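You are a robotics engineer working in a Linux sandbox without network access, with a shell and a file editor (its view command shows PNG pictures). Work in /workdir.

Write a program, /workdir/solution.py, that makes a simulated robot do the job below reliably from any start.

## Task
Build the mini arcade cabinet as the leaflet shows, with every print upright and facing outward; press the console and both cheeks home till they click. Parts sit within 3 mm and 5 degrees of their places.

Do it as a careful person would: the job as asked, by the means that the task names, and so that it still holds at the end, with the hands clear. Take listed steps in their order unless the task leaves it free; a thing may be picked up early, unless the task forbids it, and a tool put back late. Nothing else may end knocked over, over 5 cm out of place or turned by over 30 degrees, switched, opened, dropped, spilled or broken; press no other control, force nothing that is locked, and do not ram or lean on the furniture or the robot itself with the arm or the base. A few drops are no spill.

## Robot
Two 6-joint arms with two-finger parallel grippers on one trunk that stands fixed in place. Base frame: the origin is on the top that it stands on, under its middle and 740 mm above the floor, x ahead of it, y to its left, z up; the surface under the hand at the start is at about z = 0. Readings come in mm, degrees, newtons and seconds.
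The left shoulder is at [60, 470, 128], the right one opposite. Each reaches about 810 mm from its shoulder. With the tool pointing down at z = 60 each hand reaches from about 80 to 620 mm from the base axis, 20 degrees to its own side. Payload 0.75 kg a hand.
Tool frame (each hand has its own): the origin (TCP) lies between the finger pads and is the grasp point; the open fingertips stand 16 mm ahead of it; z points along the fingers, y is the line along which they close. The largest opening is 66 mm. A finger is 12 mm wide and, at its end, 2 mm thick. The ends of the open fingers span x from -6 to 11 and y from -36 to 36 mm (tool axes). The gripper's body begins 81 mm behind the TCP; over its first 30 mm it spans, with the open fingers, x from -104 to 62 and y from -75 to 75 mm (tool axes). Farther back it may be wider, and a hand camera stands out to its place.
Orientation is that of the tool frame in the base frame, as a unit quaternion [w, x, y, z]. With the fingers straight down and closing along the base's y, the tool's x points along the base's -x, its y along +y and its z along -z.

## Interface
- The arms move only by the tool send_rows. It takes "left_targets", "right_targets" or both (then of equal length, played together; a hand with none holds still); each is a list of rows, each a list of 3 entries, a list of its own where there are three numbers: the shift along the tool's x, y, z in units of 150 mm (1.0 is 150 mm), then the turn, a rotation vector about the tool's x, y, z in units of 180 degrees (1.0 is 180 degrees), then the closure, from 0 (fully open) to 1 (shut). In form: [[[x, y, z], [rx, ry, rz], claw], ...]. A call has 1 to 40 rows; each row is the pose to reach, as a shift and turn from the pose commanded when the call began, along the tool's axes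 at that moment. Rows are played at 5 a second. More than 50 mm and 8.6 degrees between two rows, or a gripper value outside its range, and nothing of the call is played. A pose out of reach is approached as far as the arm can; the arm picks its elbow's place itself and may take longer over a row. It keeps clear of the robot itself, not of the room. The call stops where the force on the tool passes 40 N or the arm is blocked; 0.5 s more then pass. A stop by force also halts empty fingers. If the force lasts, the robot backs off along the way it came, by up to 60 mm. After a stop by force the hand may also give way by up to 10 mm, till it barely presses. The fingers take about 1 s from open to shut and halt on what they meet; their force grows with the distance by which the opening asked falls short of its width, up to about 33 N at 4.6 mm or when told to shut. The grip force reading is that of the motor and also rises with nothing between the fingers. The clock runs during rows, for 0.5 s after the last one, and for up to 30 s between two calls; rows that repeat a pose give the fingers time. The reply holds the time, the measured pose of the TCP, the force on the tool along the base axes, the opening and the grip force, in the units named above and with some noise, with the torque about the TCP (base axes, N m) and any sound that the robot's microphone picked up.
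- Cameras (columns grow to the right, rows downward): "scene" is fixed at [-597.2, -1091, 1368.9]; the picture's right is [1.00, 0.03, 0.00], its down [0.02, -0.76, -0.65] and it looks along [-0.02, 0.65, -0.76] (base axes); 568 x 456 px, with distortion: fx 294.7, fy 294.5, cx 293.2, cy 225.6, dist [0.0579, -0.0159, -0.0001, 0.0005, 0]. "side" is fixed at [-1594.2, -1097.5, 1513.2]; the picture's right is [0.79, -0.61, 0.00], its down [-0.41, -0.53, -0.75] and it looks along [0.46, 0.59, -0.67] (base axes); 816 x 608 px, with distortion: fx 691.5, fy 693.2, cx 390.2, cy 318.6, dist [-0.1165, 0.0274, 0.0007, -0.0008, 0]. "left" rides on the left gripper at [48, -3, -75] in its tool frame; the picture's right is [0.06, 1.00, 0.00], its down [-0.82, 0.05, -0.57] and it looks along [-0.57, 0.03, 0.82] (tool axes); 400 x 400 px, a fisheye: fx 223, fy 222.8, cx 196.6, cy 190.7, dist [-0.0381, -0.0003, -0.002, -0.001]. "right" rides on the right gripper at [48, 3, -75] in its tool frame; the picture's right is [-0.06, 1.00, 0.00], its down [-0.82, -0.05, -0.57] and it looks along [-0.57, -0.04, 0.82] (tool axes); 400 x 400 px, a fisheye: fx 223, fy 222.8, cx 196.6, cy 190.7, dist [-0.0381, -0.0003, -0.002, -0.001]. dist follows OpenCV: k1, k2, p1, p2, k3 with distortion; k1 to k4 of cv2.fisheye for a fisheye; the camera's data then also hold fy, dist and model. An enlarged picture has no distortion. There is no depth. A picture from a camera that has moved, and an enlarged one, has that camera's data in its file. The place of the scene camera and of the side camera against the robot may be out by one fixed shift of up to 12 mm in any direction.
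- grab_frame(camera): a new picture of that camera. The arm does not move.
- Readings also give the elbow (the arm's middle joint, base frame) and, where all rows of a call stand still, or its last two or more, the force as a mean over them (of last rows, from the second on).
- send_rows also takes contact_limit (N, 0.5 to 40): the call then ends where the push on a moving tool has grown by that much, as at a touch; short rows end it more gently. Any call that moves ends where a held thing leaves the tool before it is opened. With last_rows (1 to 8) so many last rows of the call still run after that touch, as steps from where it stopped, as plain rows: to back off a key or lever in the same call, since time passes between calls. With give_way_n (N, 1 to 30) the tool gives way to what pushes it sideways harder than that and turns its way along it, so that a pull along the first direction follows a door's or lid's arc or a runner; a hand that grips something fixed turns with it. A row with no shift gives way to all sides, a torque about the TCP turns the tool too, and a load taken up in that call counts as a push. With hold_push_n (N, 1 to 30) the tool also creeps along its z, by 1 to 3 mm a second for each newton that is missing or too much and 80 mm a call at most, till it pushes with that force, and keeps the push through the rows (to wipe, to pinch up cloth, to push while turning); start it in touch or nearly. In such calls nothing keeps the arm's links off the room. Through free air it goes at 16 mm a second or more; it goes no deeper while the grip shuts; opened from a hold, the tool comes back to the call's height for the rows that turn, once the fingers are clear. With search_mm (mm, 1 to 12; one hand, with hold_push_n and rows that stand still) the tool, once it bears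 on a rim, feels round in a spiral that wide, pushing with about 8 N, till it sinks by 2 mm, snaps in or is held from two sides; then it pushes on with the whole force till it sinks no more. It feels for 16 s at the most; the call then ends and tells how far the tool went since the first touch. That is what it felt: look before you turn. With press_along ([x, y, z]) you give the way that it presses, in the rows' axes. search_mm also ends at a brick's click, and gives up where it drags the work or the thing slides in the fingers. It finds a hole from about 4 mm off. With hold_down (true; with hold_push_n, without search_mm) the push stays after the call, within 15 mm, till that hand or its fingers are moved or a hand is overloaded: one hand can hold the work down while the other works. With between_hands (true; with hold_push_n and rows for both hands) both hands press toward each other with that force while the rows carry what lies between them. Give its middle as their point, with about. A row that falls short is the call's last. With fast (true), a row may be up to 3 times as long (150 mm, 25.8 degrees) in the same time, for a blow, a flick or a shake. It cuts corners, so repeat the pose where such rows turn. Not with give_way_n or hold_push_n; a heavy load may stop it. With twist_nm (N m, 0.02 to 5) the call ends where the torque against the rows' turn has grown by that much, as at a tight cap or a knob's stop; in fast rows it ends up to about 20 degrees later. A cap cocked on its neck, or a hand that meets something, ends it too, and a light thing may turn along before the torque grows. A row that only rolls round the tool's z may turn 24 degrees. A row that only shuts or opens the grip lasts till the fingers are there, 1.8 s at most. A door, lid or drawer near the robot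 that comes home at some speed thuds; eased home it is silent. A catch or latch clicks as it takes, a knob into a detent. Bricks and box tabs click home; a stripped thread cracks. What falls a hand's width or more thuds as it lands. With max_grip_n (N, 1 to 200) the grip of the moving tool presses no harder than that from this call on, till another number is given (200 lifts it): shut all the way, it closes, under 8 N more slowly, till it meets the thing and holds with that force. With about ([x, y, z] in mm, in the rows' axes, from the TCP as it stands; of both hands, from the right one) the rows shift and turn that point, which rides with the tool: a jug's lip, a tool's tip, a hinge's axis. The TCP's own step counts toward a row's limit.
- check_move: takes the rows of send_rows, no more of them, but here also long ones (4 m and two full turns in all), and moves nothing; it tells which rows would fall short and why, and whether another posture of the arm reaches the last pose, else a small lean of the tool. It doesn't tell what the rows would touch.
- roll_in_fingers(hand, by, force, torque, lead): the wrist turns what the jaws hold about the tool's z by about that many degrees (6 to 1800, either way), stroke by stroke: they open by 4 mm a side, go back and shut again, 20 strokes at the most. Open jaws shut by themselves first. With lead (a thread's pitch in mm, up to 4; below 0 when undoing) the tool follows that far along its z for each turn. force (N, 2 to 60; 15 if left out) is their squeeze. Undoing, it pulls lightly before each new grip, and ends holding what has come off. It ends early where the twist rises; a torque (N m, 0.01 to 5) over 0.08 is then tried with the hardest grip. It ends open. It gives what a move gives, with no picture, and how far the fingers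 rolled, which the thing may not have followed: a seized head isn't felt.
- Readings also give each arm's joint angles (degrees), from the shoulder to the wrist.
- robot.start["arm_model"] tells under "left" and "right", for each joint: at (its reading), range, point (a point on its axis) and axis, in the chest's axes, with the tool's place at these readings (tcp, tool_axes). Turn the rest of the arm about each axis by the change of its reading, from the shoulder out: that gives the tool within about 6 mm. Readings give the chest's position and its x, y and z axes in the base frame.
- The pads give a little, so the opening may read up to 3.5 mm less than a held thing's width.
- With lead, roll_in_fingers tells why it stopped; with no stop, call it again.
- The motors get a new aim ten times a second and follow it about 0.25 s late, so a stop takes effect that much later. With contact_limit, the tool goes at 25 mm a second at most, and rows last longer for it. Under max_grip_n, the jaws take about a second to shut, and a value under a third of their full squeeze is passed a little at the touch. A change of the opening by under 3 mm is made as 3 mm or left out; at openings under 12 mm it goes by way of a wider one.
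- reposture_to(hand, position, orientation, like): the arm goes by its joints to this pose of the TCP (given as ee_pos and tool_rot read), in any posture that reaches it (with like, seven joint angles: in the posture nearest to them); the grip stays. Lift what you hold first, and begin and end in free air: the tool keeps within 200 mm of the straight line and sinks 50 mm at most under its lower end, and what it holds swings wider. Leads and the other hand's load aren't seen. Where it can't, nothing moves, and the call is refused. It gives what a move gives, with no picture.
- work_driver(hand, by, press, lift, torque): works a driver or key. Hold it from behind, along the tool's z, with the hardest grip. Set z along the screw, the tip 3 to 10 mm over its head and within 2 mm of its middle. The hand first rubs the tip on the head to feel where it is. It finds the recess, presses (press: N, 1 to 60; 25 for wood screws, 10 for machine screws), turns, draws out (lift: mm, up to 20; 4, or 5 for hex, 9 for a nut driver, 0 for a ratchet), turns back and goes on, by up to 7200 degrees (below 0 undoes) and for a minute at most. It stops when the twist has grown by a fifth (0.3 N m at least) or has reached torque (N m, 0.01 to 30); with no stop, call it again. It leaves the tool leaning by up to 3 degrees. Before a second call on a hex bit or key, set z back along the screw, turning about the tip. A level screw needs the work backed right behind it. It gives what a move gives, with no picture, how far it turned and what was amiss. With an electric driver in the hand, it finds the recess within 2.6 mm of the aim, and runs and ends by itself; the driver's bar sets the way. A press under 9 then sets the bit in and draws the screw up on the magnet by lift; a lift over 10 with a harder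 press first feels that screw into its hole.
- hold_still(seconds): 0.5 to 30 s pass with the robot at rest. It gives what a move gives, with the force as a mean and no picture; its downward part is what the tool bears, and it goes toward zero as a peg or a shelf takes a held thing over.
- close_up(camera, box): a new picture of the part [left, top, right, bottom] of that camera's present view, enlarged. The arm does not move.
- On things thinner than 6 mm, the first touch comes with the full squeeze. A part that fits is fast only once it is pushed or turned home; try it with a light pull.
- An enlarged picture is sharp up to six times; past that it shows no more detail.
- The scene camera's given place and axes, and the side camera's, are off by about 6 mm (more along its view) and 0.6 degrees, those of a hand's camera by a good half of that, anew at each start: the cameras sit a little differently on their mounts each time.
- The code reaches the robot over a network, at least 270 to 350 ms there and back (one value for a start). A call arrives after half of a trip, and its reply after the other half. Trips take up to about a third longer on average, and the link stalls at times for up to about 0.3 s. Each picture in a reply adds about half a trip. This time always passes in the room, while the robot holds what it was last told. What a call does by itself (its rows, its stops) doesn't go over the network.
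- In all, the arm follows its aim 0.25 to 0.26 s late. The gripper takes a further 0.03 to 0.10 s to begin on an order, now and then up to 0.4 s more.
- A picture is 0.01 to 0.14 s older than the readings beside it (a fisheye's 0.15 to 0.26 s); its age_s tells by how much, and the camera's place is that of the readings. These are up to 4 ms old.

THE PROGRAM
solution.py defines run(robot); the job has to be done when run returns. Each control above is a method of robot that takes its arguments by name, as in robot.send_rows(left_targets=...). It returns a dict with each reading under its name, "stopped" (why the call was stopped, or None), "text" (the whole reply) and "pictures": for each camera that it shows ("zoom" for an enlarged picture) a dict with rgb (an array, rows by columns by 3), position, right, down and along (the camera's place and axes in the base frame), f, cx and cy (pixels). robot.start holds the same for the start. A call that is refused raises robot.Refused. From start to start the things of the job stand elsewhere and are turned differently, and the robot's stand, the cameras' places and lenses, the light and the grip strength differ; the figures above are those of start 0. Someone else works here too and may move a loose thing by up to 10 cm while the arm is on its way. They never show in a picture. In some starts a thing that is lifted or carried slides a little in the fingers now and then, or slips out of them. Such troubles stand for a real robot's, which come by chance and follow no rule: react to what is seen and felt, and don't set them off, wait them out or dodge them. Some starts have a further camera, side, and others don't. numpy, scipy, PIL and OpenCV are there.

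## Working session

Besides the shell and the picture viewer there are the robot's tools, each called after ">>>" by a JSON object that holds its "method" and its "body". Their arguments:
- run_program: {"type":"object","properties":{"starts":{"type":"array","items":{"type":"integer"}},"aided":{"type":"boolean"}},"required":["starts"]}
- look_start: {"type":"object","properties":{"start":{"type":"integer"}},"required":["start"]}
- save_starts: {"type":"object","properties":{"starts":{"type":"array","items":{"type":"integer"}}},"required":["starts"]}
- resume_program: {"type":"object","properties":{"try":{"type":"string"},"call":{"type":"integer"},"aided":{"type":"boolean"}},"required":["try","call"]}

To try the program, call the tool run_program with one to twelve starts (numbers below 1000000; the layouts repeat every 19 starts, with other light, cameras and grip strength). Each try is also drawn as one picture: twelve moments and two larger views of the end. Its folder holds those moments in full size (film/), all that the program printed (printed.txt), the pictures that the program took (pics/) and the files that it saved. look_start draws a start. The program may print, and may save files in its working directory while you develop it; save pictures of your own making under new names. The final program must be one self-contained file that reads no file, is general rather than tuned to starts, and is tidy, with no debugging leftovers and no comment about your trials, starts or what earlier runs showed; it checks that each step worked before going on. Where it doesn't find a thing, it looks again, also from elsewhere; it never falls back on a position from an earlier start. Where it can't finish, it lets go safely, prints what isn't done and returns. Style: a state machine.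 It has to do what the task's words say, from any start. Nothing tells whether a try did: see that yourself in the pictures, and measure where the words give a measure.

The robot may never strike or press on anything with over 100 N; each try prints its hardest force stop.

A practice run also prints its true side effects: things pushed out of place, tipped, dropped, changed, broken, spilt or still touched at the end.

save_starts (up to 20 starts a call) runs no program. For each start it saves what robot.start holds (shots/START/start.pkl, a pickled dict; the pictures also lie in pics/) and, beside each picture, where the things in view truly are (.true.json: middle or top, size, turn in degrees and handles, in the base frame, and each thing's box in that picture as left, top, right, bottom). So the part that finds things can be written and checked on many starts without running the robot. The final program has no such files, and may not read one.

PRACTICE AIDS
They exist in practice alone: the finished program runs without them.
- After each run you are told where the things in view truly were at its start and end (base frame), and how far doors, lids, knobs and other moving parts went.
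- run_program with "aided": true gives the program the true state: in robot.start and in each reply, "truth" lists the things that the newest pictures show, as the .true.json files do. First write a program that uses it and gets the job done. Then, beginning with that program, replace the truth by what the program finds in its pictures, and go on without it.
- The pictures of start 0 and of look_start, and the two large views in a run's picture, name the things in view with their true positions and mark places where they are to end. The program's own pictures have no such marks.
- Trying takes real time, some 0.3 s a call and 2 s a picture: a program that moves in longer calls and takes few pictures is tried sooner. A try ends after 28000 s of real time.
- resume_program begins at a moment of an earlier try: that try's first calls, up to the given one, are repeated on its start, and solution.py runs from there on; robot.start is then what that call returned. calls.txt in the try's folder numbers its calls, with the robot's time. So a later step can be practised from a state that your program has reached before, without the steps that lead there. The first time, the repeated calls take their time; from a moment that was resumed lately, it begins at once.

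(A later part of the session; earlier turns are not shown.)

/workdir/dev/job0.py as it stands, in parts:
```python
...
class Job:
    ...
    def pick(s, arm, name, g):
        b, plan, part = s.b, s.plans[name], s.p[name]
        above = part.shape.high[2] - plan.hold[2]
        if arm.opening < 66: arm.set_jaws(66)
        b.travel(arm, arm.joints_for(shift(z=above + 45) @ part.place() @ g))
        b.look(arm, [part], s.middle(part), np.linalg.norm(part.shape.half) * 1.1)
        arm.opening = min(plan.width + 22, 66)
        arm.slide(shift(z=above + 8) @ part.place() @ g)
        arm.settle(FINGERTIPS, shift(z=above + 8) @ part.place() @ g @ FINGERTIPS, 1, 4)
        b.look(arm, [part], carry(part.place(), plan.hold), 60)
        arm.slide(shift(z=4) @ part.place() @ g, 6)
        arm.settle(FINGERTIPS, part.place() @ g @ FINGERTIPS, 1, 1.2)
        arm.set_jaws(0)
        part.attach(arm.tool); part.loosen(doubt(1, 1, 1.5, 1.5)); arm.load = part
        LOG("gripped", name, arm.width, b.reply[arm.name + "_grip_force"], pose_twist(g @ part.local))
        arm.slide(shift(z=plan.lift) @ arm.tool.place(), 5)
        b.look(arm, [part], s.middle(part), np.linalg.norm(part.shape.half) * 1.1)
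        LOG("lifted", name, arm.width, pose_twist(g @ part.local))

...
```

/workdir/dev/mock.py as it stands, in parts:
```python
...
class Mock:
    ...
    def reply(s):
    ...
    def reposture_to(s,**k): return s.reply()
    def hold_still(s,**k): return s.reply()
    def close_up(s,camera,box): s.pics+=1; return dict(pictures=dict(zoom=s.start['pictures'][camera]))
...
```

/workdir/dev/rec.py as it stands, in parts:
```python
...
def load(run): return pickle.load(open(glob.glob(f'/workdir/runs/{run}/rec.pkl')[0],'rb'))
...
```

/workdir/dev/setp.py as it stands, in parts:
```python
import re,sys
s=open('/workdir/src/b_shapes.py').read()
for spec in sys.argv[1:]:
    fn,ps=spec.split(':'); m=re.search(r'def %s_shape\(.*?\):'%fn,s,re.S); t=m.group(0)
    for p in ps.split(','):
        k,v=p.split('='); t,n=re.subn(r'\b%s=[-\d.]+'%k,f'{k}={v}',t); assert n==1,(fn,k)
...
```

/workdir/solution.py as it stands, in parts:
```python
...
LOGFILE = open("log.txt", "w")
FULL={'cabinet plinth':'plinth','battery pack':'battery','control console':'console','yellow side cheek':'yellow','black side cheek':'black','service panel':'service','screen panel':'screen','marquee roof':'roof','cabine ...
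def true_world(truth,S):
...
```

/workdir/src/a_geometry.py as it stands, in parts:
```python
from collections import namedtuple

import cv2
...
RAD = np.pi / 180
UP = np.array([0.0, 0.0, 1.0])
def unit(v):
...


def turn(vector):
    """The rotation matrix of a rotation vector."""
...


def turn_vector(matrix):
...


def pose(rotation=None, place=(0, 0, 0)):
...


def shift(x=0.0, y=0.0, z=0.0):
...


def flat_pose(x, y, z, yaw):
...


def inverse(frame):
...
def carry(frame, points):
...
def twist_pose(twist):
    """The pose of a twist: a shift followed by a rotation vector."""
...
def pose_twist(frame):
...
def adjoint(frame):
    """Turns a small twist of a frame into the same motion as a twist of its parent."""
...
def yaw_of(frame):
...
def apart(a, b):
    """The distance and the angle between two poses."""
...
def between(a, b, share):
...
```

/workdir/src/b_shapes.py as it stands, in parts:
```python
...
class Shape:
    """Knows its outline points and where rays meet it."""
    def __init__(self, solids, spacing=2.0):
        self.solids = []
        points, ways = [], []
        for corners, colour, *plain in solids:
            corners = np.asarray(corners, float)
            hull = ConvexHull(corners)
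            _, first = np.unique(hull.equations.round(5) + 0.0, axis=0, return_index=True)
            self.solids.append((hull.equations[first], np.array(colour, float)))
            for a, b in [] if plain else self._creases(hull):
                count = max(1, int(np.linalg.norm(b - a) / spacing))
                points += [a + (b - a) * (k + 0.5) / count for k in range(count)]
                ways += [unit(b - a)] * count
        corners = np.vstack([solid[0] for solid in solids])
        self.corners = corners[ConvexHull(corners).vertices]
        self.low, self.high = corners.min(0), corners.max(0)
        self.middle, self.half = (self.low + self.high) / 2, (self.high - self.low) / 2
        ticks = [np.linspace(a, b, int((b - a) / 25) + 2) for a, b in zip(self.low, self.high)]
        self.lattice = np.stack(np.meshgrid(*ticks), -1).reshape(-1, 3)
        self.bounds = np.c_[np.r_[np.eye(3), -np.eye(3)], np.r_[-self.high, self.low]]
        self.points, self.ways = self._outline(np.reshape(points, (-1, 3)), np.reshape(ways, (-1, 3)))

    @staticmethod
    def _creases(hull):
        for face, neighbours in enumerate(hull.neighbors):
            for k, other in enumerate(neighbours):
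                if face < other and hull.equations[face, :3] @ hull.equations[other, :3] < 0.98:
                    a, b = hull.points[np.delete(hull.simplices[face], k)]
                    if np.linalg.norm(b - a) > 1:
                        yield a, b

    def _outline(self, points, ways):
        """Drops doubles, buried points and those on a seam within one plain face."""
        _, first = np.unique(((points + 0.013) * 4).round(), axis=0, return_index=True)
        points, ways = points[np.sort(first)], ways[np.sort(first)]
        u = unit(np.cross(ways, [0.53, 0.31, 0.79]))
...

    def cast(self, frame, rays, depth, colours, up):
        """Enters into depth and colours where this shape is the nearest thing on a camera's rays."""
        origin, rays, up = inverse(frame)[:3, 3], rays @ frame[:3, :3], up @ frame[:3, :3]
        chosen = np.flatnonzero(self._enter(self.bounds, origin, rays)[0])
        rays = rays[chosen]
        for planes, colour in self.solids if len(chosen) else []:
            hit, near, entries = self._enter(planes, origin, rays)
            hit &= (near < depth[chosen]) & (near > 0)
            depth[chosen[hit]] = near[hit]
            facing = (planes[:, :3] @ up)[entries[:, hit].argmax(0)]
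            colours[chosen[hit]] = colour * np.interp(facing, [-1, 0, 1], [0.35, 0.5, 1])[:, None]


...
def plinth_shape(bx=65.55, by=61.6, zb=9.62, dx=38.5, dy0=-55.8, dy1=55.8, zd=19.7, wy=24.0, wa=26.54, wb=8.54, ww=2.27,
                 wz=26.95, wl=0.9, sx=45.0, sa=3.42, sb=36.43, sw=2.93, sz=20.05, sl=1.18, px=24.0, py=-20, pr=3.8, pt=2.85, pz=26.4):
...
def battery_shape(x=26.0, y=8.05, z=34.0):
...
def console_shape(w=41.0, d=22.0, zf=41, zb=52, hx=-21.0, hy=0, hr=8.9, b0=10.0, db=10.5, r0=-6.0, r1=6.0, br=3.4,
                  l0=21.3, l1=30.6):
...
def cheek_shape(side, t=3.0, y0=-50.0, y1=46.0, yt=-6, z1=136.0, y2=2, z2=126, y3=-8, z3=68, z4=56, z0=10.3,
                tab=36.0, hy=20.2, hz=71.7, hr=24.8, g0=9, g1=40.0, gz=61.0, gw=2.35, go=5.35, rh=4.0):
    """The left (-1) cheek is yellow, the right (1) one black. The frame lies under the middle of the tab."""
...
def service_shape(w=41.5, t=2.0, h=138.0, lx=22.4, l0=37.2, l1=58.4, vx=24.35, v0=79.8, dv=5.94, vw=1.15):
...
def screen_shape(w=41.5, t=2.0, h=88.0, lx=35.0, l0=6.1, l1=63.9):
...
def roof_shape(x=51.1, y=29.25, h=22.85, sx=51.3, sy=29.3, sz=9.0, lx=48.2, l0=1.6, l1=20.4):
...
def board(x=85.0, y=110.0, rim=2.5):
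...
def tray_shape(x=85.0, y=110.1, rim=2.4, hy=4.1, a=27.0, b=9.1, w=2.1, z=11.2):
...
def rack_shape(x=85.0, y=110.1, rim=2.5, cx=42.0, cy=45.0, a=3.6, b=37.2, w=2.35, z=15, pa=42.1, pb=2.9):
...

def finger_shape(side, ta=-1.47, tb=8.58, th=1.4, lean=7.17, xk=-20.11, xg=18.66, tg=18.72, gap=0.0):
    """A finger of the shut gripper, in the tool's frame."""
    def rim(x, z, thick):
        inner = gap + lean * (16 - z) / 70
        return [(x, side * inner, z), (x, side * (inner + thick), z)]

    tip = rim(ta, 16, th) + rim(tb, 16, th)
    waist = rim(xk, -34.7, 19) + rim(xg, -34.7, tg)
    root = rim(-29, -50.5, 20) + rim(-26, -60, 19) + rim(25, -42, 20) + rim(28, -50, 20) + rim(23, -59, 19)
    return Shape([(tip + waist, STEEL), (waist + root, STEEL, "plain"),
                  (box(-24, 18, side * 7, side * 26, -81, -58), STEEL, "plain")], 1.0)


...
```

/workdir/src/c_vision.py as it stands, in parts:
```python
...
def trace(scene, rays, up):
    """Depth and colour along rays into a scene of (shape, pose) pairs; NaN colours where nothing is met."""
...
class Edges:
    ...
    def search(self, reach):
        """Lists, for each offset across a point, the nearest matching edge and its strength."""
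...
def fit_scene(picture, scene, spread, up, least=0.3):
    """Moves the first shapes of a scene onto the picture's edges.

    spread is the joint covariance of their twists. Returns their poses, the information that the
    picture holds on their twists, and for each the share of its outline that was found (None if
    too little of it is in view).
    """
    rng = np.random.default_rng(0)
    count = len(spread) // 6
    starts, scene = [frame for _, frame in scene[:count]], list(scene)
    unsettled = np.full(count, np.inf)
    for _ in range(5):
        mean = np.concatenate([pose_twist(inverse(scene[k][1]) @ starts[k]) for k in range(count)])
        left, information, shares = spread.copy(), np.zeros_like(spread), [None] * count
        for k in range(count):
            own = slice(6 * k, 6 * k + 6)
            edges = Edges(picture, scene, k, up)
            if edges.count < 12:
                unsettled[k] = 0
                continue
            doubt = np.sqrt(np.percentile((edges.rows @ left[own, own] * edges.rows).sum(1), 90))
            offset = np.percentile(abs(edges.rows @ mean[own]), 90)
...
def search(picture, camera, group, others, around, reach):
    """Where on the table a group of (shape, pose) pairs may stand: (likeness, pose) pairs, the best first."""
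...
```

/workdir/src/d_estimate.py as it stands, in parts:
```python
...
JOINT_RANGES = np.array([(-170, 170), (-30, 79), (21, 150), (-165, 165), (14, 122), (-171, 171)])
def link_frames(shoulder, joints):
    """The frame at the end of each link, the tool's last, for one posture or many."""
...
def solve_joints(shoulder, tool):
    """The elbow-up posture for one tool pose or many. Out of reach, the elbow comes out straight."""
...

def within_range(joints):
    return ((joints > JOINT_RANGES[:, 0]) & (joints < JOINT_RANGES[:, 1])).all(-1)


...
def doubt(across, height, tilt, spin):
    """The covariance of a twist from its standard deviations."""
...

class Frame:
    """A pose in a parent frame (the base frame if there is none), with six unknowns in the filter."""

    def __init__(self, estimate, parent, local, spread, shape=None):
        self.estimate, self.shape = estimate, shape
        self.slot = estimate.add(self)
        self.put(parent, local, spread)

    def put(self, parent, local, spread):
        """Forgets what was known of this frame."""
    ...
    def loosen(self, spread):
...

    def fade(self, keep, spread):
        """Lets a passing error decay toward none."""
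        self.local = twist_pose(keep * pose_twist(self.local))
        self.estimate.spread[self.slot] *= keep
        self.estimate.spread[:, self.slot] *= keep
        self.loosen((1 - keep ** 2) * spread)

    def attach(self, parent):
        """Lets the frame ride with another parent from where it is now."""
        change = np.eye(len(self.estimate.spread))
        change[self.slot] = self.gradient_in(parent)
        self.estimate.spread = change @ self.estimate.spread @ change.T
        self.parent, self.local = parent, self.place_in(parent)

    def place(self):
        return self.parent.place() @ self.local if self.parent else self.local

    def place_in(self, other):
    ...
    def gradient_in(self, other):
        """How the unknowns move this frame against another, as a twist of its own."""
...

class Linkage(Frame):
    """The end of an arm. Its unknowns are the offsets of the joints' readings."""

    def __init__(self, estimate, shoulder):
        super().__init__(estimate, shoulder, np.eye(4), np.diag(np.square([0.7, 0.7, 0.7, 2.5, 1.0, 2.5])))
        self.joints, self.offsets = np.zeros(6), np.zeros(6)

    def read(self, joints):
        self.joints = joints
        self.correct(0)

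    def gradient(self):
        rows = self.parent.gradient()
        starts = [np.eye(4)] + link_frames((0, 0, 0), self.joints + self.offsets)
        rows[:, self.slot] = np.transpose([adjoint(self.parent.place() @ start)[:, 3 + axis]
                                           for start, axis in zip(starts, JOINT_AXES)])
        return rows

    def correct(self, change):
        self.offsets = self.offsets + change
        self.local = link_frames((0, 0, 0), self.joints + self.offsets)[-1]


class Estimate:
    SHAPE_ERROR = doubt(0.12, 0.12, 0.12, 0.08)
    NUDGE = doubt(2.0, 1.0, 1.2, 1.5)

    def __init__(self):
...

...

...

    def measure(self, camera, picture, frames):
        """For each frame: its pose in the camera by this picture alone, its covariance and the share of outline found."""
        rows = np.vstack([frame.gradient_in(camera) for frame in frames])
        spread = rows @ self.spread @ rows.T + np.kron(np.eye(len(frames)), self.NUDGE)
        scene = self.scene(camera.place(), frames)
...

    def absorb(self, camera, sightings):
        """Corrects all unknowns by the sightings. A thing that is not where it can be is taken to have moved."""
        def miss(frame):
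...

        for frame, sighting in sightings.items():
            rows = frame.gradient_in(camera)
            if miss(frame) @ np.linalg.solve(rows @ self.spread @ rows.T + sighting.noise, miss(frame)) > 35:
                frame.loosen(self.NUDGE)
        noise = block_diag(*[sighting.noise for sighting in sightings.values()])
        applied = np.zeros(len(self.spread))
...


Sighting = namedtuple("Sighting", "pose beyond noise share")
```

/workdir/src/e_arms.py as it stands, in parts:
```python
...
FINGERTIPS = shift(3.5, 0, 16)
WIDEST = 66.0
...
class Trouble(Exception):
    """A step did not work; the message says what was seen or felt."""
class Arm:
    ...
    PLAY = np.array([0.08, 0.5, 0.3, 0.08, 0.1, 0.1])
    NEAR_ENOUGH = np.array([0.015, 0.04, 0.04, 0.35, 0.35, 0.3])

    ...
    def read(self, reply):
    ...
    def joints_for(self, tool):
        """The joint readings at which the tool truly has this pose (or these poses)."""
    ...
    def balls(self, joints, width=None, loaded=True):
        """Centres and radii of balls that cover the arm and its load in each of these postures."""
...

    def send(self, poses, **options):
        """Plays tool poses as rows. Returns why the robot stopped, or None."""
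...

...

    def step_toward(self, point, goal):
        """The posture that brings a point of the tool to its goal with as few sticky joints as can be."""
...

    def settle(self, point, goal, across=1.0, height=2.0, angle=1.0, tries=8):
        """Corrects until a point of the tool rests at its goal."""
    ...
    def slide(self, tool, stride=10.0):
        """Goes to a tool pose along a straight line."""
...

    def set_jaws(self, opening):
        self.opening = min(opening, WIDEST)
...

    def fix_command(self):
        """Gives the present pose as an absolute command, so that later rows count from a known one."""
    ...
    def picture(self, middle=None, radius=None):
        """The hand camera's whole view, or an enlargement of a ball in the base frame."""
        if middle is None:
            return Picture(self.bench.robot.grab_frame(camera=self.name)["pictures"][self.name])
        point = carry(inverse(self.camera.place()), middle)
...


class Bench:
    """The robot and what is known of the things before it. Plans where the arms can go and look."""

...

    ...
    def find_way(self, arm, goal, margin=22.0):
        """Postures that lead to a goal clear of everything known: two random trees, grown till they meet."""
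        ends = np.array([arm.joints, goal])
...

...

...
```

```bash
cd /workdir && export OMP_NUM_THREADS=1 OPENBLAS_NUM_THREADS=1 && cp -r src dev/src_v1 && python - <<'E'
s=open('src/b_shapes.py').read()
s=s.replace('''        self.corners = corners[ConvexHull(corners).vertices]
''','''        self.corners, self.hull = corners[ConvexHull(corners).vertices], self._faces(ConvexHull(corners))
''')
s=s.replace('''            _, first = np.unique(hull.equations.round(5) + 0.0, axis=0, return_index=True)
            self.solids.append((hull.equations[first], np.array(colour, float)))
''','''            self.solids.append((self._faces(hull), np.array(colour, float)))
''')
s=s.replace('''    @staticmethod
    def _creases(hull):''','''    @staticmethod
    def _faces(hull):
        return hull.equations[np.unique(hull.equations.round(5) + 0.0, axis=0, return_index=True)[1]]

    @staticmethod
    def _creases(hull):''')
s=s.replace('''    def cast(self, frame''','''    def distance(self, frame, points):
        """About how far each point lies outside the shape's hull; negative inside."""
        points = carry(inverse(frame), points)
        outside = np.linalg.norm(np.maximum(abs(points - self.middle) - self.half, 0), axis=-1)
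        beyond = (points @ self.hull[:, :3].T + self.hull[:, 3]).max(-1)
        return np.where(outside > 0, np.maximum(outside, beyond), beyond)

    def cast(self, frame''')
s=s.replace('''def finger_shape(''','''def leaflet_shape():
    section = ((-96, 1), (-94, 0), (40, 264), (38, 265))
    return Shape([([(x, y, z) for x in (-210, 210) for y, z in section], (380, 380, 370))], 8)


def finger_shape(''')
open('src/b_shapes.py','w').write(s)

s=open('src/c_vision.py').read()
s=s.replace('''each the share of its outline that was found (None if
    too little of it is in view).''','''each the share of its outline that was found.''').replace('[None] * count','[0.0] * count')
open('src/c_vision.py','w').write(s)

s=open('src/d_estimate.py').read()
s=s.replace('''class Frame:
''','''NUDGE, SHOVE = doubt(2, 1, 1.2, 1.5), doubt(6, 4, 4, 5)


class Frame:
''')
s=s.replace('''    def fade(self''','''    def unsettle(self, twist):
        """Allows for a move by about this twist."""
        self.loosen(NUDGE + np.outer(twist, twist))

    def fade(self''')
s=s[:s.index('    def attach(self')]+s[s.index('    def place(self)'):]
s=s.replace('''class Linkage(Frame):''','''class Thing(Frame):
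    """A thing on the table. While it is not found, it lies far below."""

    def __init__(self, estimate, name, shape):
        super().__init__(estimate, None, np.eye(4), NUDGE, shape)
        self.name = name
        self.forget()

    def forget(self):
        self.put(None, shift(z=-1e4), NUDGE)

    def middle(self):
        return carry(self.place(), self.shape.middle)

    def riders(self):
        return [frame for frame in self.estimate.frames if frame.parent is self]

    def unsettle(self, twist):
        if isinstance(self.parent, Thing):
            self.parent.unsettle(adjoint(self.local) @ twist)
        else:
            super().unsettle(twist)


class Linkage(Frame):''')
s=s.replace('''    NUDGE = doubt(2.0, 1.0, 1.2, 1.5)
''','')
s=s.replace('def measure(self, camera, picture, frames):','def measure(self, camera, picture, frames, slack=NUDGE):').replace('np.eye(len(frames)), self.NUDGE)','np.eye(len(frames)), slack)')
s=s.replace('''        for frame, sighting in sightings.items():
            rows = frame.gradient_in(camera)
            if miss(frame) @ np.linalg.solve(rows @ self.spread @ rows.T + sighting.noise, miss(frame)) > 35:
                frame.loosen(self.NUDGE)
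''','''        def surprising(frame):
            rows = frame.gradient_in(camera)
            return miss(frame) @ np.linalg.solve(rows @ self.spread @ rows.T + sightings[frame].noise, miss(frame)) > 35

        sightings = {frame: sighting for frame, sighting in sightings.items()
                     if sighting.share >= (SURE if surprising(frame) else SEEN)}
        if not sightings:
            return
        for frame in filter(surprising, sightings):
            LOG("   surprise", getattr(frame, "name", "finger"), miss(frame))
            frame.unsettle(miss(frame))
''')
s=s.replace('''

Sighting = namedtuple("Sighting", "pose beyond noise share")
''','')
s=s.replace('''class Estimate:''','''Sighting = namedtuple("Sighting", "pose beyond noise share")
SEEN, SURE = 0.45, 0.58


class Estimate:''')
open('src/d_estimate.py','w').write(s.rstrip()+'\n\n\n')

s=open('src/e_arms.py').read()
s=s[:s.index('class Bench')]
s=s.replace('''    NEAR_ENOUGH =''','''    STIFFNESS = np.array([13.1, 80.7, 69.1, 3.2, 11.3, 3.2])
    NEAR_ENOUGH =''')
s=s[:s.index('    def send(self')]+'''    def send(self, poses):
        """Plays tool poses as rows."""
        for first in range(0, len(poses), 40):
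            chunk = poses[first:first + 40]
            twists = [pose_twist(inverse(self.command) @ tool) for tool in chunk]
            closure = float(1 - self.opening / WIDEST)
            rows = [[(twist[:3] / 150).tolist(), (twist[3:] / 180).tolist(), closure] for twist in twists]
            stopped = self.bench.call("send_rows", **{self.name + "_targets": rows})["stopped"]
            self.command = self.reading if stopped else chunk[-1]
            if stopped:
                raise Trouble(f"the {self.name} arm was stopped: {stopped}")

    def drive(self, aims, stride=30.0, rest=0):
        """Commands the joints through these postures, at most stride mm a row."""
        corners = [solve_joints(self.shoulder, self.command), *aims]
        poses = []
        for a, b in zip(corners, corners[1:]):
            fine = link_frames(self.shoulder, np.linspace(a, b, 13))[-1]
            longest = np.max([apart(*pair) for pair in zip(fine, fine[1:])], axis=0) * 12
            count = int(max(longest / (stride, min(stride / 3, 8)))) + 1
            poses += list(link_frames(self.shoulder, np.linspace(a, b, count + 1)[1:])[-1])
        self.send(poses + poses[-1:] * rest)

    def move(self, *postures, stride=30.0, rest=0):
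        """Goes through postures in free air, leading each joint by its sag and its friction."""
        if not within_range(np.array(postures)).all():
            raise Trouble(f"a place is out of the {self.name} arm's reach")
        changes = np.diff([self.joints, *postures], axis=0)
        ways = np.sign(changes) * (abs(changes) > self.NEAR_ENOUGH)
        self.drive(np.add(postures, self.sag) + ways * self.PLAY, stride, rest)
        self.sag = np.clip(self.sag + postures[-1] - self.joints, -1.8, 1.8)

'''+s[s.index('    def step_toward'):]
s=s.replace('''    def set_jaws(self''','''    def offset(self, point, goal):
        """Where a point of the tool is against its goal, as a twist in the goal's axes."""
        return pose_twist(inverse(goal) @ self.tool.place() @ point)

    def steer(self, point, goal, sink):
        """One small step that leads a point of the tool onto the goal's z axis and down it. Returns how far it sank."""
        offset = self.offset(point, goal)
        spin = -0.3 * (offset[3:] - np.clip(offset[3:], -0.6, 0.6))
        step = twist_pose(np.r_[-0.7 * np.clip(offset[:2], -4, 4), -sink, spin])
        self.send([self.command @ point @ step @ inverse(point)])
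        LOG("   steer", self.offset(point, goal), self.force)
        return offset[2] - self.offset(point, goal)[2]

    def lower(self, point, goal, height, stride):
        """Steers a point of the tool down to a height over its goal. Returns False if something holds it up."""
        lag = 0.0
        while (left := self.offset(point, goal)[2] - height) > 0:
            sink = min(stride, max(left / 2, 1.3))
            lag = max(0.0, 0.95 * lag + sink - self.steer(point, goal, sink))
            if lag > 3.5 + stride / 2:
                return False
        return True

    def press(self, point, done):
        """Pushes straight down at a point of the tool, harder step by step till done() holds, then eases off."""
        start = solve_joints(self.shoulder, self.command)
        trials = self.joints + self.linkage.offsets + np.eye(7, 6, -1) / 10
        heights = (link_frames(self.shoulder, trials)[-1] @ point)[:, 2, 3]
        give = (heights[0] - heights[1:]) * 10 / self.STIFFNESS
        for force in range(3, 34, 3):
            if done() or np.linalg.norm(self.force) > 35:
                break
            self.drive([start + force * give], stride=2.5)
            LOG("   press", force, (self.tool.place() @ point)[:3, 3], turn_vector((self.tool.place() @ point)[:3, :3]), self.force, 10 * (solve_joints(self.shoulder, self.command) - self.joints))
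        self.drive([start], stride=8)

    def set_jaws(self''')
s=s.replace('''        if middle is None:
            return Picture''','''        self.bench.freshen()
        if middle is None:
            return Picture''')
open('src/e_arms.py','w').write(s)
E
cat > src/f_bench.py <<'E'
# --------------------------------------------------------------------------
# Planning where the arms go and where they look from.
# --------------------------------------------------------------------------


class Bench:
    """The robot and what is known of the things before it."""

    def __init__(self, robot):
        self.robot, self.reply, self.fresh = robot, robot.start, True
        self.estimate = Estimate()
        self.left, self.right = self.arms = Arm(self, "left"), Arm(self, "right")
        self.things = []
        self.unknown_height = 150.0
        self.clicks = 0
        self.rng = np.random.default_rng(0)

    def add(self, name, shape):
        self.things.append(Thing(self.estimate, name, shape))
        return self.things[-1]

    def call(self, control, **arguments):
        self.reply, self.fresh = getattr(self.robot, control)(**arguments), True
        for arm in self.arms:
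            arm.read(self.reply)
        self.clicks += bool(re.search(r"heard:.*(snap|click)", self.reply["text"]))
        return self.reply

    def freshen(self):
        """Makes sure that the readings are as new as the picture about to be taken, for the arms creep."""
        if not self.fresh:
            self.call("hold_still", seconds=0.5)
        self.fresh = False

    def other(self, arm):
        return self.left if arm is self.right else self.right

    def nearer(self, point):
        return self.left if point[1] >= 0 else self.right

    def clearance(self, arm, joints, skip=(), width=None, beside=None):
        """The free distance round an arm in each posture; beside are the other arm's postures to allow for."""
        centres, radii = arm.balls(joints, width)
        x, y, z = centres.transpose(2, 0, 1)
        ground = np.interp(z - radii - self.unknown_height, [-500, 12, 70, 1000], [-500, 12, 22, 950]) + radii
        mast = np.minimum(np.hypot(x, y) - 26, np.maximum(np.hypot(x, y) - 56, z - 100))
        gaps = [ground, mast, np.minimum(450 + 0.4 * z, 560) - x]
        gaps += [np.maximum(np.hypot(x - one.shoulder[0], y - one.shoulder[1]) - 85, z - 190) for one in self.arms]
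        gaps += [thing.shape.distance(thing.place(), centres) for thing in self.things
                 if thing not in (*skip, self.left.load, self.right.load)]
        partner = self.other(arm)
        for posture in [partner.joints] if beside is None else beside:
            others, sizes = partner.balls(posture)
            gaps.append((cdist(centres.reshape(-1, 3), others[0]) - sizes - 5).min(1).reshape(x.shape))
        return (np.min(gaps, axis=0) - radii).min(1)

    def find_way(self, arm, goal, margin=22.0):
        """Postures that lead to a goal clear of everything known: two random trees, grown till they meet."""
        ends = np.array([arm.joints, goal])
        at_ends = np.minimum(self.clearance(arm, ends), 12) - 2
        tips = link_frames(arm.shoulder, ends)[-1][:, :3, 3]

        def steps(a, b):
            return int(np.max(abs(b - a) / [2, 2, 3, 5, 5, 9])) + 2

        def clear(a, b):
            way = np.linspace(a, b, steps(a, b))
            distances = cdist(link_frames(arm.shoulder, way)[-1][:, :3, 3], tips)
            return (self.clearance(arm, way) >= np.minimum(margin, (at_ends + 0.12 * distances).min(1))).all()

        def shortened(way):
            if len(way) < 3:
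                return way
            farthest = next((k for k in range(len(way) - 1, 1, -1) if clear(way[0], way[k])), 1)
            return way[:1] + shortened(way[farthest:])

        if clear(*ends):
            return [goal]
        trees = [[[end]] for end in ends]
        for attempt in range(1500):
            side = attempt % 2
            branch = trees[side][self.rng.integers(len(trees[side]))]
            size = min(30 + 3 * attempt, self.rng.uniform(20, 150))
            tool = link_frames(arm.shoulder, branch[-1])[-1]
            via = solve_joints(arm.shoulder, shift(*size * (0.5 * self.rng.normal(size=3) + 0.7 * UP)) @ tool)
            via += self.rng.uniform(0, 1, 6) ** 5 * (ends[1 - side] - via)
            if within_range(via) and via[1] > min(-5, *ends[:, 1]) and clear(branch[-1], via):
                trees[side].append(branch + [via])
                nearest = min(trees[1 - side], key=lambda other: steps(via, other[-1]))
                if clear(via, nearest[-1]):
                    way = branch + [via] + nearest[::-1]
                    LOG("  way", arm.name, attempt, at_ends, goal)
                    return shortened(way[::-1] if side else way)[1:]
        raise Trouble(f"there is no clear way for the {arm.name} arm")

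    def travel(self, arm, goal):
        arm.move(*self.find_way(arm, goal), stride=22 if arm.load else 32, rest=1)

    def park(self, arm):
        side = np.sign(arm.shoulder[1])
        rest = arm.joints_for(pose(turn([0, 0, -30 * side]) @ turn([0, 180, 0]), (320, 330 * side, 270)))
        if abs(rest - arm.joints).max() > 6:
            self.travel(arm, rest)

    def viewpoint(self, arm, points, toward, distance, beside=None, scene=None):
        """A free posture from which a hand's camera sees these points, from near one of these directions."""
        middle = np.mean(points, axis=0)
        grid = np.meshgrid(np.arange(0, 360, 15), (12, 22, 33, 45, 58, 72, 84), (1, 1.25, 1.6), (8, 27),
                           np.arange(0, 360, 30))
        bearing, rise, farther, raised, roll = (values.ravel() for values in grid)
        facing = Rotation.from_euler("ZYZ", np.c_[bearing, -90 - rise, roll], degrees=True)
        outward = -facing.apply(UP)
        cameras = np.tile(np.eye(4), (len(bearing), 1, 1))
        cameras[:, :3, :3] = (facing * Rotation.from_rotvec(np.outer(raised, [-RAD, 0, 0]))).as_matrix()
        cameras[:, :3, 3] = middle + outward * (distance * farther)[:, None]
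        joints = arm.joints_for(cameras @ inverse(arm.camera.local))
        astray = np.arccos(np.clip(outward @ unit(np.atleast_2d(toward)).T, -1, 1)).min(1) / RAD
        costs = (astray + 30 * (farther - 1) + 10 * (raised < 15)
                 + 0.04 * abs(joints - arm.joints).sum(1) + 0.05 * abs(joints[:, 3]))
        chosen = np.flatnonzero(within_range(joints, 4) & (joints[:, 1] > -5) & (abs(joints[:, [0, 3]]) < 105).all(1))
        chosen = chosen[np.argsort(costs[chosen])][:2500]
        chosen = chosen[self.clearance(arm, joints[chosen], beside=beside) > 18] if len(chosen) else []
        scene = scene or [(thing.shape, thing.place()) for thing in self.things]
        best, hidden = None, {}
        for k in chosen:
            if best is not None and costs[k] >= costs[best]:
                break
            eye = tuple(cameras[k, :3, 3].round())
            if eye not in hidden:
                rays = np.subtract(points, eye)
                depth = trace([(shape, inverse(shift(*eye)) @ place) for shape, place in scene], unit(rays), UP)[0]
                hidden[eye] = np.mean(depth < np.linalg.norm(rays, axis=1) - 6)
            costs[k] += 90 * hidden[eye]
            if best is None or costs[k] < costs[best]:
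                best = k
        if best is None:
            raise Trouble(f"the {arm.name} arm has no free place to look from")
        LOG("  view", arm.name, bearing[best], rise[best], farther[best], raised[best], roll[best], costs[best], astray[best])
        return joints[best]

    def face(self, arm, point, toward, distance, skip=()):
        """Brings a hand's camera to look at a point, with the other arm out of the way."""
        self.park(self.other(arm))
        scene = [(thing.shape, thing.place()) for thing in self.things if thing not in skip]
        self.travel(arm, self.viewpoint(arm, [point], toward, distance, scene=scene))


# --------------------------------------------------------------------------
# Finding things and keeping track of them.
# --------------------------------------------------------------------------


def level(frame, height=0.0):
    return flat_pose(frame[0, 3], frame[1, 3], height, yaw_of(frame))


class Eyes:
    LOOKOUTS = [(200, 0), (190, 235), (190, -235), (200, -1), (70, -235), (310, -235), (90, 235), (300, 235),
                (200, -120), (200, 120), (220, -360), (220, 360)]

    def __init__(self, bench):
        self.bench, self.estimate = bench, bench.estimate

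    def look(self, arm, things, middle=None, radius=None):
        """Takes a picture and corrects the estimate by it. Returns the share of each thing's outline in it."""
        picture = arm.picture(middle, radius)
        sightings = self.estimate.measure(arm.camera, picture, things)
        if min(sighting.share for sighting in sightings.values()) < 0.68:
            for thing, wider in self.estimate.measure(arm.camera, picture, things, SHOVE).items():
                if wider.share > max(sightings[thing].share + 0.1, SURE):
                    sightings[thing] = wider
        RECORD(arm, picture, sightings)
        self.estimate.absorb(arm.camera, sightings)
        return [sightings[thing].share for thing in things]

    def look_at(self, arm, thing):
        return self.look(arm, [thing], thing.middle(), 1.15 * np.linalg.norm(thing.shape.half) + 5)[0]

    def try_place(self, arm, picture, thing, place, spread):
        """Fits a thing and its riders to a picture near a place. Returns their mean share and the sightings."""
        thing.put(arm.camera, inverse(arm.camera.place()) @ place, spread)
        sightings = self.estimate.measure(arm.camera, picture, [*thing.riders(), thing])
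        shares = sorted(sighting.share for sighting in sightings.values())
        return np.mean(shares[-3:]), sightings

    def accept(self, arm, thing, sightings):
        """Stands a thing where it was sighted: on the table or, if it is small, perhaps on a tray."""
        place = arm.camera.place() @ sightings[thing].pose
        if thing.shape.half[:2].min() > 50:
            thing.put(None, level(place), doubt(40, 0.3, 0.1, 20))
        else:
            thing.put(None, level(place, 3), doubt(40, 3, 1.5, 20))
        self.estimate.absorb(arm.camera, sightings)

    def identify(self, arm, thing, places):
        """Decides by an enlarged picture at which of these places, and which way round, a thing stands."""
        middle = thing.shape.middle
        radius = np.linalg.norm(thing.shape.half)
        picture = arm.picture(carry(places[0], middle + 50 * UP * bool(thing.riders())), 1.1 * radius + 10)
        about_face = shift(*middle) @ flat_pose(0, 0, 0, 180) @ shift(*-middle)
        trials = [self.try_place(arm, picture, thing, place @ way, doubt(3, 3, 1.5, 3))
                  for place in places for way in (np.eye(4), about_face)]
        share, sightings = max(trials, key=lambda trial: trial[0])
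        LOG("  identify", thing.name, [round(float(trial[0]), 2) for trial in trials])
        RECORD(arm, picture, sightings)
        if share >= SURE:
            self.accept(arm, thing, sightings)
        else:
            thing.forget()
        return share >= SURE

    def recognise(self, arm, thing, around, reach):
        """Searches the hand camera's whole view for a thing."""
        thing.forget()
        picture, camera = arm.picture(), arm.camera.place()
        group = [(thing.shape, np.eye(4))] + [(rider.shape, rider.local) for rider in thing.riders()]
        rated = []
        for score, place in search(picture, camera, group, self.estimate.scene(camera), around, reach):
            share, sightings = self.try_place(arm, picture, thing, place, doubt(5, 7, 2.5, 5))
            if score > 0.12 and share > 0.35:
                rated.append((score + share, camera @ sightings[thing].pose))
        thing.forget()
        rated.sort(key=lambda entry: -entry[0])
        LOG("  recognise", thing.name, [(round(float(a), 2), *p[:2, 3].round().astype(int).tolist()) for a, p in rated[:4]])
        places = [place for rating, place in rated if rating > rated[0][0] - 0.25]
        while places:
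            near = [apart(place, places[0])[0] < 25 for place in places]
            if self.identify(arm, thing, [place for place, close in zip(places, near) if close]):
                return True
            places = [place for place, close in zip(places, near) if not close]
        return False

    def locate(self, thing, near):
        """Looks for a thing from one place after the other, beginning near a point."""
        for x, y in sorted(self.LOOKOUTS, key=lambda spot: np.hypot(*np.subtract(spot, near[:2]))):
            arm = self.bench.nearer((x, y))
            self.bench.face(arm, (x, y, 20), [0, 0.3 * np.sign(arm.shoulder[1]), 1], 320, self.bench.things[1:])
            if self.recognise(arm, thing, (x, y), 160):
                LOG("found", thing.name, thing.place()[:3, 3], yaw_of(thing.place()))
                return
        raise Trouble(f"the {thing.name} is not to be seen standing anywhere")

    def examine(self, thing, sides):
        """Measures a thing anew from one of these directions (in its own axes); seeks it if it has moved."""
        for _ in range(2):
            place, middle = thing.place(), thing.middle()
            if middle[2] > 0:
                arm = self.bench.nearer(middle)
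                self.bench.face(arm, middle, np.array(sides) @ place[:3, :3].T, 190, [thing])
                if self.identify(arm, thing, [thing.place()]):
                    return
                if self.recognise(arm, thing, middle, 80):
                    continue
            self.locate(thing, middle)

    def locate_board(self, arm, board):
        """Finds the leaflet, which leans at the far side of the table, so that the arms can keep off it."""
        for toward in ([-1, 0.3, 0.9], [-1, 0.7, 1.2]):
            self.bench.face(arm, (490, 0, 120), toward, 400)
            picture = arm.picture()
            trials = [self.try_place(arm, picture, board, flat_pose(x, y, 0, -90), doubt(22, 1, 0.3, 10))
                      for x in (470, 510, 550) for y in range(-120, 121, 48)]
            share, sightings = max(trials, key=lambda trial: trial[0])
            RECORD(arm, picture, sightings)
            board.put(None, level(arm.camera.place() @ sightings[board].pose), NUDGE)
            LOG("found", board.name, board.place()[:3, 3], yaw_of(board.place()))
            if share >= SURE:
                return


E
cat > src/g_job.py <<'E'
# --------------------------------------------------------------------------
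# The steps of the leaflet.
# --------------------------------------------------------------------------


@dataclass
class Step:
    name: str
    shape: Shape
    seat: tuple                 # the part's place in the plinth's frame
    entry: float                # how far it slides down from where it first engages
    hold: tuple                 # where the fingertips take it
    width: float                # how thick it is there
    crosswise: bool = False     # whether the fingers close along its x instead of its y
    leans: tuple = (0,)         # how far the hand may lean about the closing line
    clicks: bool = False
    on_cheeks: bool = False     # whether the cheeks guide it instead of the plinth
    stored: tuple = None        # its place in the rack
    shows: tuple = ((0.3, -1, 1.2), (-0.3, -1, 1.2), (0.3, 1, 1.2), (-0.3, 1, 1.2))  # from where it is best seen

    def grips(self):
        """The tool poses, in the part's frame, in which a hand can hold it, each with its lean."""
        for yaw in (0, 180):
            for lean in self.leans:
                facing = turn([0, 0, yaw + 90 * self.crosswise]) @ turn([0, 180 + lean, 0])
                yield pose(facing, self.hold) @ inverse(FINGERTIPS), lean


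def leaflet_steps():
    panel_leans = (0, 5, -5, 9, -9, 13, -13, 17, -17)
    corners = tuple((x, y, 0.9) for x in (-1, 1) for y in (-0.9, 0.9))
    return [
        Step("plinth", plinth_shape(), (0, 0, 0), 0, (0, 24, 21), 21.6),
        Step("battery", battery_shape(), (0, 24, 19.7), 7.3, (0, 0, 14), 16, shows=corners),
        Step("console", console_shape(), (0, -20, 19.7), 10.3, (0, 0, 24), 44, clicks=True, shows=corners),
        Step("yellow cheek", cheek_shape(-1), (-45, 0, 9.7), 10.3, (2, 9, 105), 10, crosswise=True, clicks=True,
             stored=(-42, 45, 5), shows=corners),
        Step("black cheek", cheek_shape(1), (45, 0, 9.7), 10.3, (-2, 9, 105), 10, crosswise=True, clicks=True,
             stored=(42, 45, 5), shows=corners),
        Step("service panel", service_shape(), (0, 40, 19.7), 140, (0, 0, 108), 4, leans=panel_leans, on_cheeks=True,
             stored=(0, -28, 5), shows=((0.6, 1, 0.9), (-0.6, 1, 0.9))),
        Step("screen panel", screen_shape(), (0, 9, 70.7), 89, (0, 0, 62), 4, leans=panel_leans, on_cheeks=True,
             stored=(0, -72, 5), shows=((0.6, -1, 0.9), (-0.6, -1, 0.9))),
        Step("roof", roof_shape(), (0, 20, 150.7), 9, (0, 0, 4), 58.6, leans=(0, 6, -6, 12, -12), on_cheeks=True,
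             shows=((0.6, -1, 0.5), (-0.6, -1, 0.5), (0.6, 1, 0.5), (-0.6, 1, 0.5)))]


# --------------------------------------------------------------------------
# The state machine. Each state is a method that returns the next state.
# --------------------------------------------------------------------------


class Job:
    HOVER = 18.0
    MOST_SETBACKS = 7
    SLIP = np.diag(np.square([1.2, 0.2, 1.2, 1.0, 1.5, 0.4]))

    def __init__(self, robot):
        self.bench = Bench(robot)
        self.eyes = Eyes(self.bench)
        self.steps = leaflet_steps()
        self.leaflet = self.bench.add("leaflet", leaflet_shape())
        self.rack, self.tray = self.bench.add("rack", rack_shape()), self.bench.add("tray", tray_shape())
        self.parts = [self.bench.add(step.name, step.shape) for step in self.steps]
        self.plinth = self.parts[0]
        self.done = self.setbacks = 0
        self.arm = self.grip = self.site = self.origin = None

    @property
    def step(self):
        return self.steps[self.done]

    @property
    def part(self):
        return self.parts[self.done]

    @property
    def watcher(self):
        return self.bench.other(self.arm)

    def run(self):
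        state = self.survey
        while state:
            LOG("STATE", state.__name__, self.done, self.bench.reply["time"])
            try:
                state = state()
            except (Trouble, self.bench.robot.Refused) as trouble:
                print(f"In the state '{state.__name__}': {trouble}")
                LOG("TROUBLE", trouble)
                self.setbacks += 1
                state = self.recover if self.setbacks <= self.MOST_SETBACKS else self.finish

    # What the states share.

    def hosts(self):
        """The fitted parts that guide the present one, with their steps."""
        pairs = list(zip(self.parts, self.steps))
        return [pair for pair in pairs if pair[1].crosswise] if self.step.on_cheeks else pairs[:1]

    def goal(self, height=0.0):
        """The present part's pose at a height over its seat."""
        if self.part is self.plinth:
            return self.site @ shift(z=height)
        places = [host.place() @ shift(*np.subtract(self.step.seat, step.seat)) for host, step in self.hosts()]
        return between(places[0], places[-1], 0.5) @ shift(z=height)

    def offset(self, height=0.0):
        return pose_twist(inverse(self.goal(height)) @ self.part.place())

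    def posture(self, height):
        return self.arm.joints_for(self.goal(height) @ inverse(self.part.local))

    def ease(self, arm, step, grip, start, seats):
        """How well within its reach an arm takes a part with this grip from a start to each of these seats."""
        heights = (0, step.entry + self.HOVER + 6)
        tools = [start @ grip, shift(z=45) @ start @ grip] + [shift(z=height) @ seats @ grip for height in heights]
        ease = 15.0
        for joints in map(arm.joints_for, tools):
            room = np.minimum(joints - JOINT_RANGES[:, 0], JOINT_RANGES[:, 1] - joints).min(-1)
            ease = np.minimum(ease, np.minimum(room, 2.5 * (joints[..., 1] + 13)))
        return ease

    def choose_site(self):
        """A free place for the plinth at which every part can be brought in by one of the arms."""
        sites = np.array([flat_pose(x, y, 0, yaw) for x in range(165, 226, 15) for y in range(-60, 61, 5)
                          for yaw in (-104, -95, -85, -76)])
        ease = np.min([np.max([self.ease(arm, step, grip, part.place(), sites @ shift(*step.seat)) - 0.2 * abs(lean)
                               for arm in self.bench.arms for grip, lean in step.grips()], axis=0)
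                       for part, step in zip(self.parts, self.steps)], axis=0)
        others = [thing for thing in self.bench.things if thing is not self.plinth]
        theirs = np.vstack([carry(thing.place(), thing.shape.corners) for thing in others])
        own = np.array([carry(site, self.plinth.shape.corners) for site in sites])
        gap = np.min([thing.shape.distance(thing.place(), own).min(1) for thing in others]
                     + [[self.plinth.shape.distance(site, theirs).min() for site in sites]], axis=0)
        merit = (np.interp(ease, [-50, 6, 15], [-300, 6, 15]) + np.interp(gap, [-50, 7, 20], [-500, 7, 14])
                 - 0.05 * abs(sites[:, 0, 3] - 195) + 0.1 * np.array([yaw_of(site) for site in sites]))
        LOG("site", sites[merit.argmax()][:2, 3], yaw_of(sites[merit.argmax()]), ease[merit.argmax()], gap[merit.argmax()])
        return sites[merit.argmax()]

    def choose_grip(self):
        """The arm and the grip with the most room and reach."""
        start, seat, options = self.part.place(), self.goal(), []
        for arm in self.bench.arms:
            for grip, lean in self.step.grips():
                ease = self.ease(arm, self.step, grip, start, seat)
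                postures = arm.joints_for(np.array([start @ grip, shift(z=45) @ start @ grip, seat @ grip]))
                rooms = self.bench.clearance(arm, postures, [self.part, self.plinth, self.tray, self.rack],
                                             min(self.step.width + 12, WIDEST), beside=[])
                if ease > 0:
                    merit = np.minimum(rooms, 12).sum() + ease - 0.3 * abs(lean) - 0.02 * abs(postures[:, 5]).max()
                    options.append((merit, arm, grip))
                    LOG("  option", arm.name, lean, merit, ease, rooms, postures[:, 5])
        if not options:
            raise Trouble(f"neither hand can take the {self.step.name} to its place")
        return max(options, key=lambda option: option[0])[1:]

    def holding(self):
        return self.arm is not None and self.arm.load is not None and -3 < self.arm.width - self.step.width < 3

    def check_hold(self):
        if not self.holding():
            raise Trouble(f"the fingers are {self.arm.width:.1f} mm apart, so they don't hold the {self.step.name}")

    def allow_slip(self):
        """Allows that the part has slid or swung between the fingertips."""
        self.check_hold()
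        lever = adjoint(inverse(self.part.local) @ FINGERTIPS)
        self.part.loosen(lever @ self.SLIP @ lever.T)

    def watch(self, arm, height, radius):
        """Looks at the part and its hosts together. Returns the part's share and the best of the hosts'."""
        hosts = [host for host, _ in self.hosts()]
        *shares, own = self.eyes.look(arm, [*hosts, self.part], self.goal(height)[:3, 3], radius)
        LOG("  off", self.offset(self.step.entry), pose_twist(self.grip @ self.part.local) if self.arm.load else self.offset())
        return own, max(shares)

    def rise(self, arm, height):
        """Raises a hand straight up, as far as the arm reaches."""
        for share in (1, 0.8, 0.6, 0.4, 0.2):
            tool = shift(z=share * height) @ arm.tool.place()
            if within_range(arm.joints_for(tool)):
                return arm.slide(tool, 6 if arm.load else 9)

    # The states.

    def survey(self):
        """Finds everything, and learns from several views of the plinth where the hands truly are."""
        bench, eyes = self.bench, self.eyes
        for arm in bench.arms:
            arm.fix_command()
        for part, step in zip(self.parts, self.steps):
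            if step.stored:
                part.put(self.rack, shift(*step.stored), doubt(0.7, 0.3, 1.5, 1))
        eyes.locate(self.plinth, (200, 0))
        eyes.locate(self.rack, (200, 200))
        bench.unknown_height = 50.0
        self.calibrate(bench.left, [(0, 0.3, 1), (-0.7, 0.7, 1)])
        eyes.locate_board(bench.left, self.leaflet)
        self.calibrate(bench.left, [(1, 0.5, 1)])
        self.calibrate(bench.right, [(0, -0.3, 1), (1, -0.5, 1), (-0.7, -0.7, 1)])
        for part, step in zip(self.parts[1:], self.steps[1:]):
            if not step.stored:
                eyes.locate(part, (200, -200))
        eyes.locate(self.tray, (200, -200))
        bench.unknown_height = 0.0
        return self.find

    def calibrate(self, arm, directions):
        for toward in directions:
            self.bench.face(arm, self.plinth.middle(), toward, 200, [self.plinth])
            if toward[0] == 0:
                self.eyes.look(arm, arm.fingers, carry(arm.tool.place(), (0, 0, 2)), 50)
                self.eyes.look(arm, [self.plinth])
            if self.eyes.look_at(arm, self.plinth) < SURE and not self.eyes.recognise(arm, self.plinth, self.plinth.middle(), 80):
                raise Trouble("the plinth is no longer where it was seen")

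    def find(self):
        """Measures the next part where it stands now and decides how to take it."""
        self.arm = None
        self.eyes.examine(self.part, self.step.shows)
        if self.part is self.plinth:
            self.site = self.choose_site()
        self.arm, self.grip = self.choose_grip()
        return self.grasp

    def grasp(self):
        arm, part, step = self.arm, self.part, self.step
        point = inverse(self.grip) @ shift(*step.hold)
        top = part.shape.high[2] - step.hold[2]
        self.bench.park(self.watcher)
        self.bench.travel(arm, arm.joints_for(shift(z=top + 40) @ part.place() @ self.grip))
        self.eyes.look_at(arm, part)
        arm.opening = min(step.width + 18, WIDEST)
        arm.slide(shift(z=top + 12) @ part.place() @ self.grip)
        share = self.eyes.look(arm, [part], carry(part.place(), step.hold), 65)
        target = part.place() @ shift(*step.hold)
        if share < 0.35 or np.hypot(*arm.offset(point, target)[:2]) > 12:
            raise Trouble(f"the {step.name} is no longer under the hand")
        arm.settle(point, target @ shift(z=top + 10), across=2, height=5, angle=1.2)
        if not arm.lower(point, target, 0.8, 5) and arm.offset(point, target)[2] > 3:
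            raise Trouble(f"the fingers met something on their way round the {step.name}")
        arm.set_jaws(0)
        self.origin, arm.load = part.place(), part
        askew = pose_twist(inverse(FINGERTIPS) @ part.place_in(arm.tool) @ self.grip @ FINGERTIPS)
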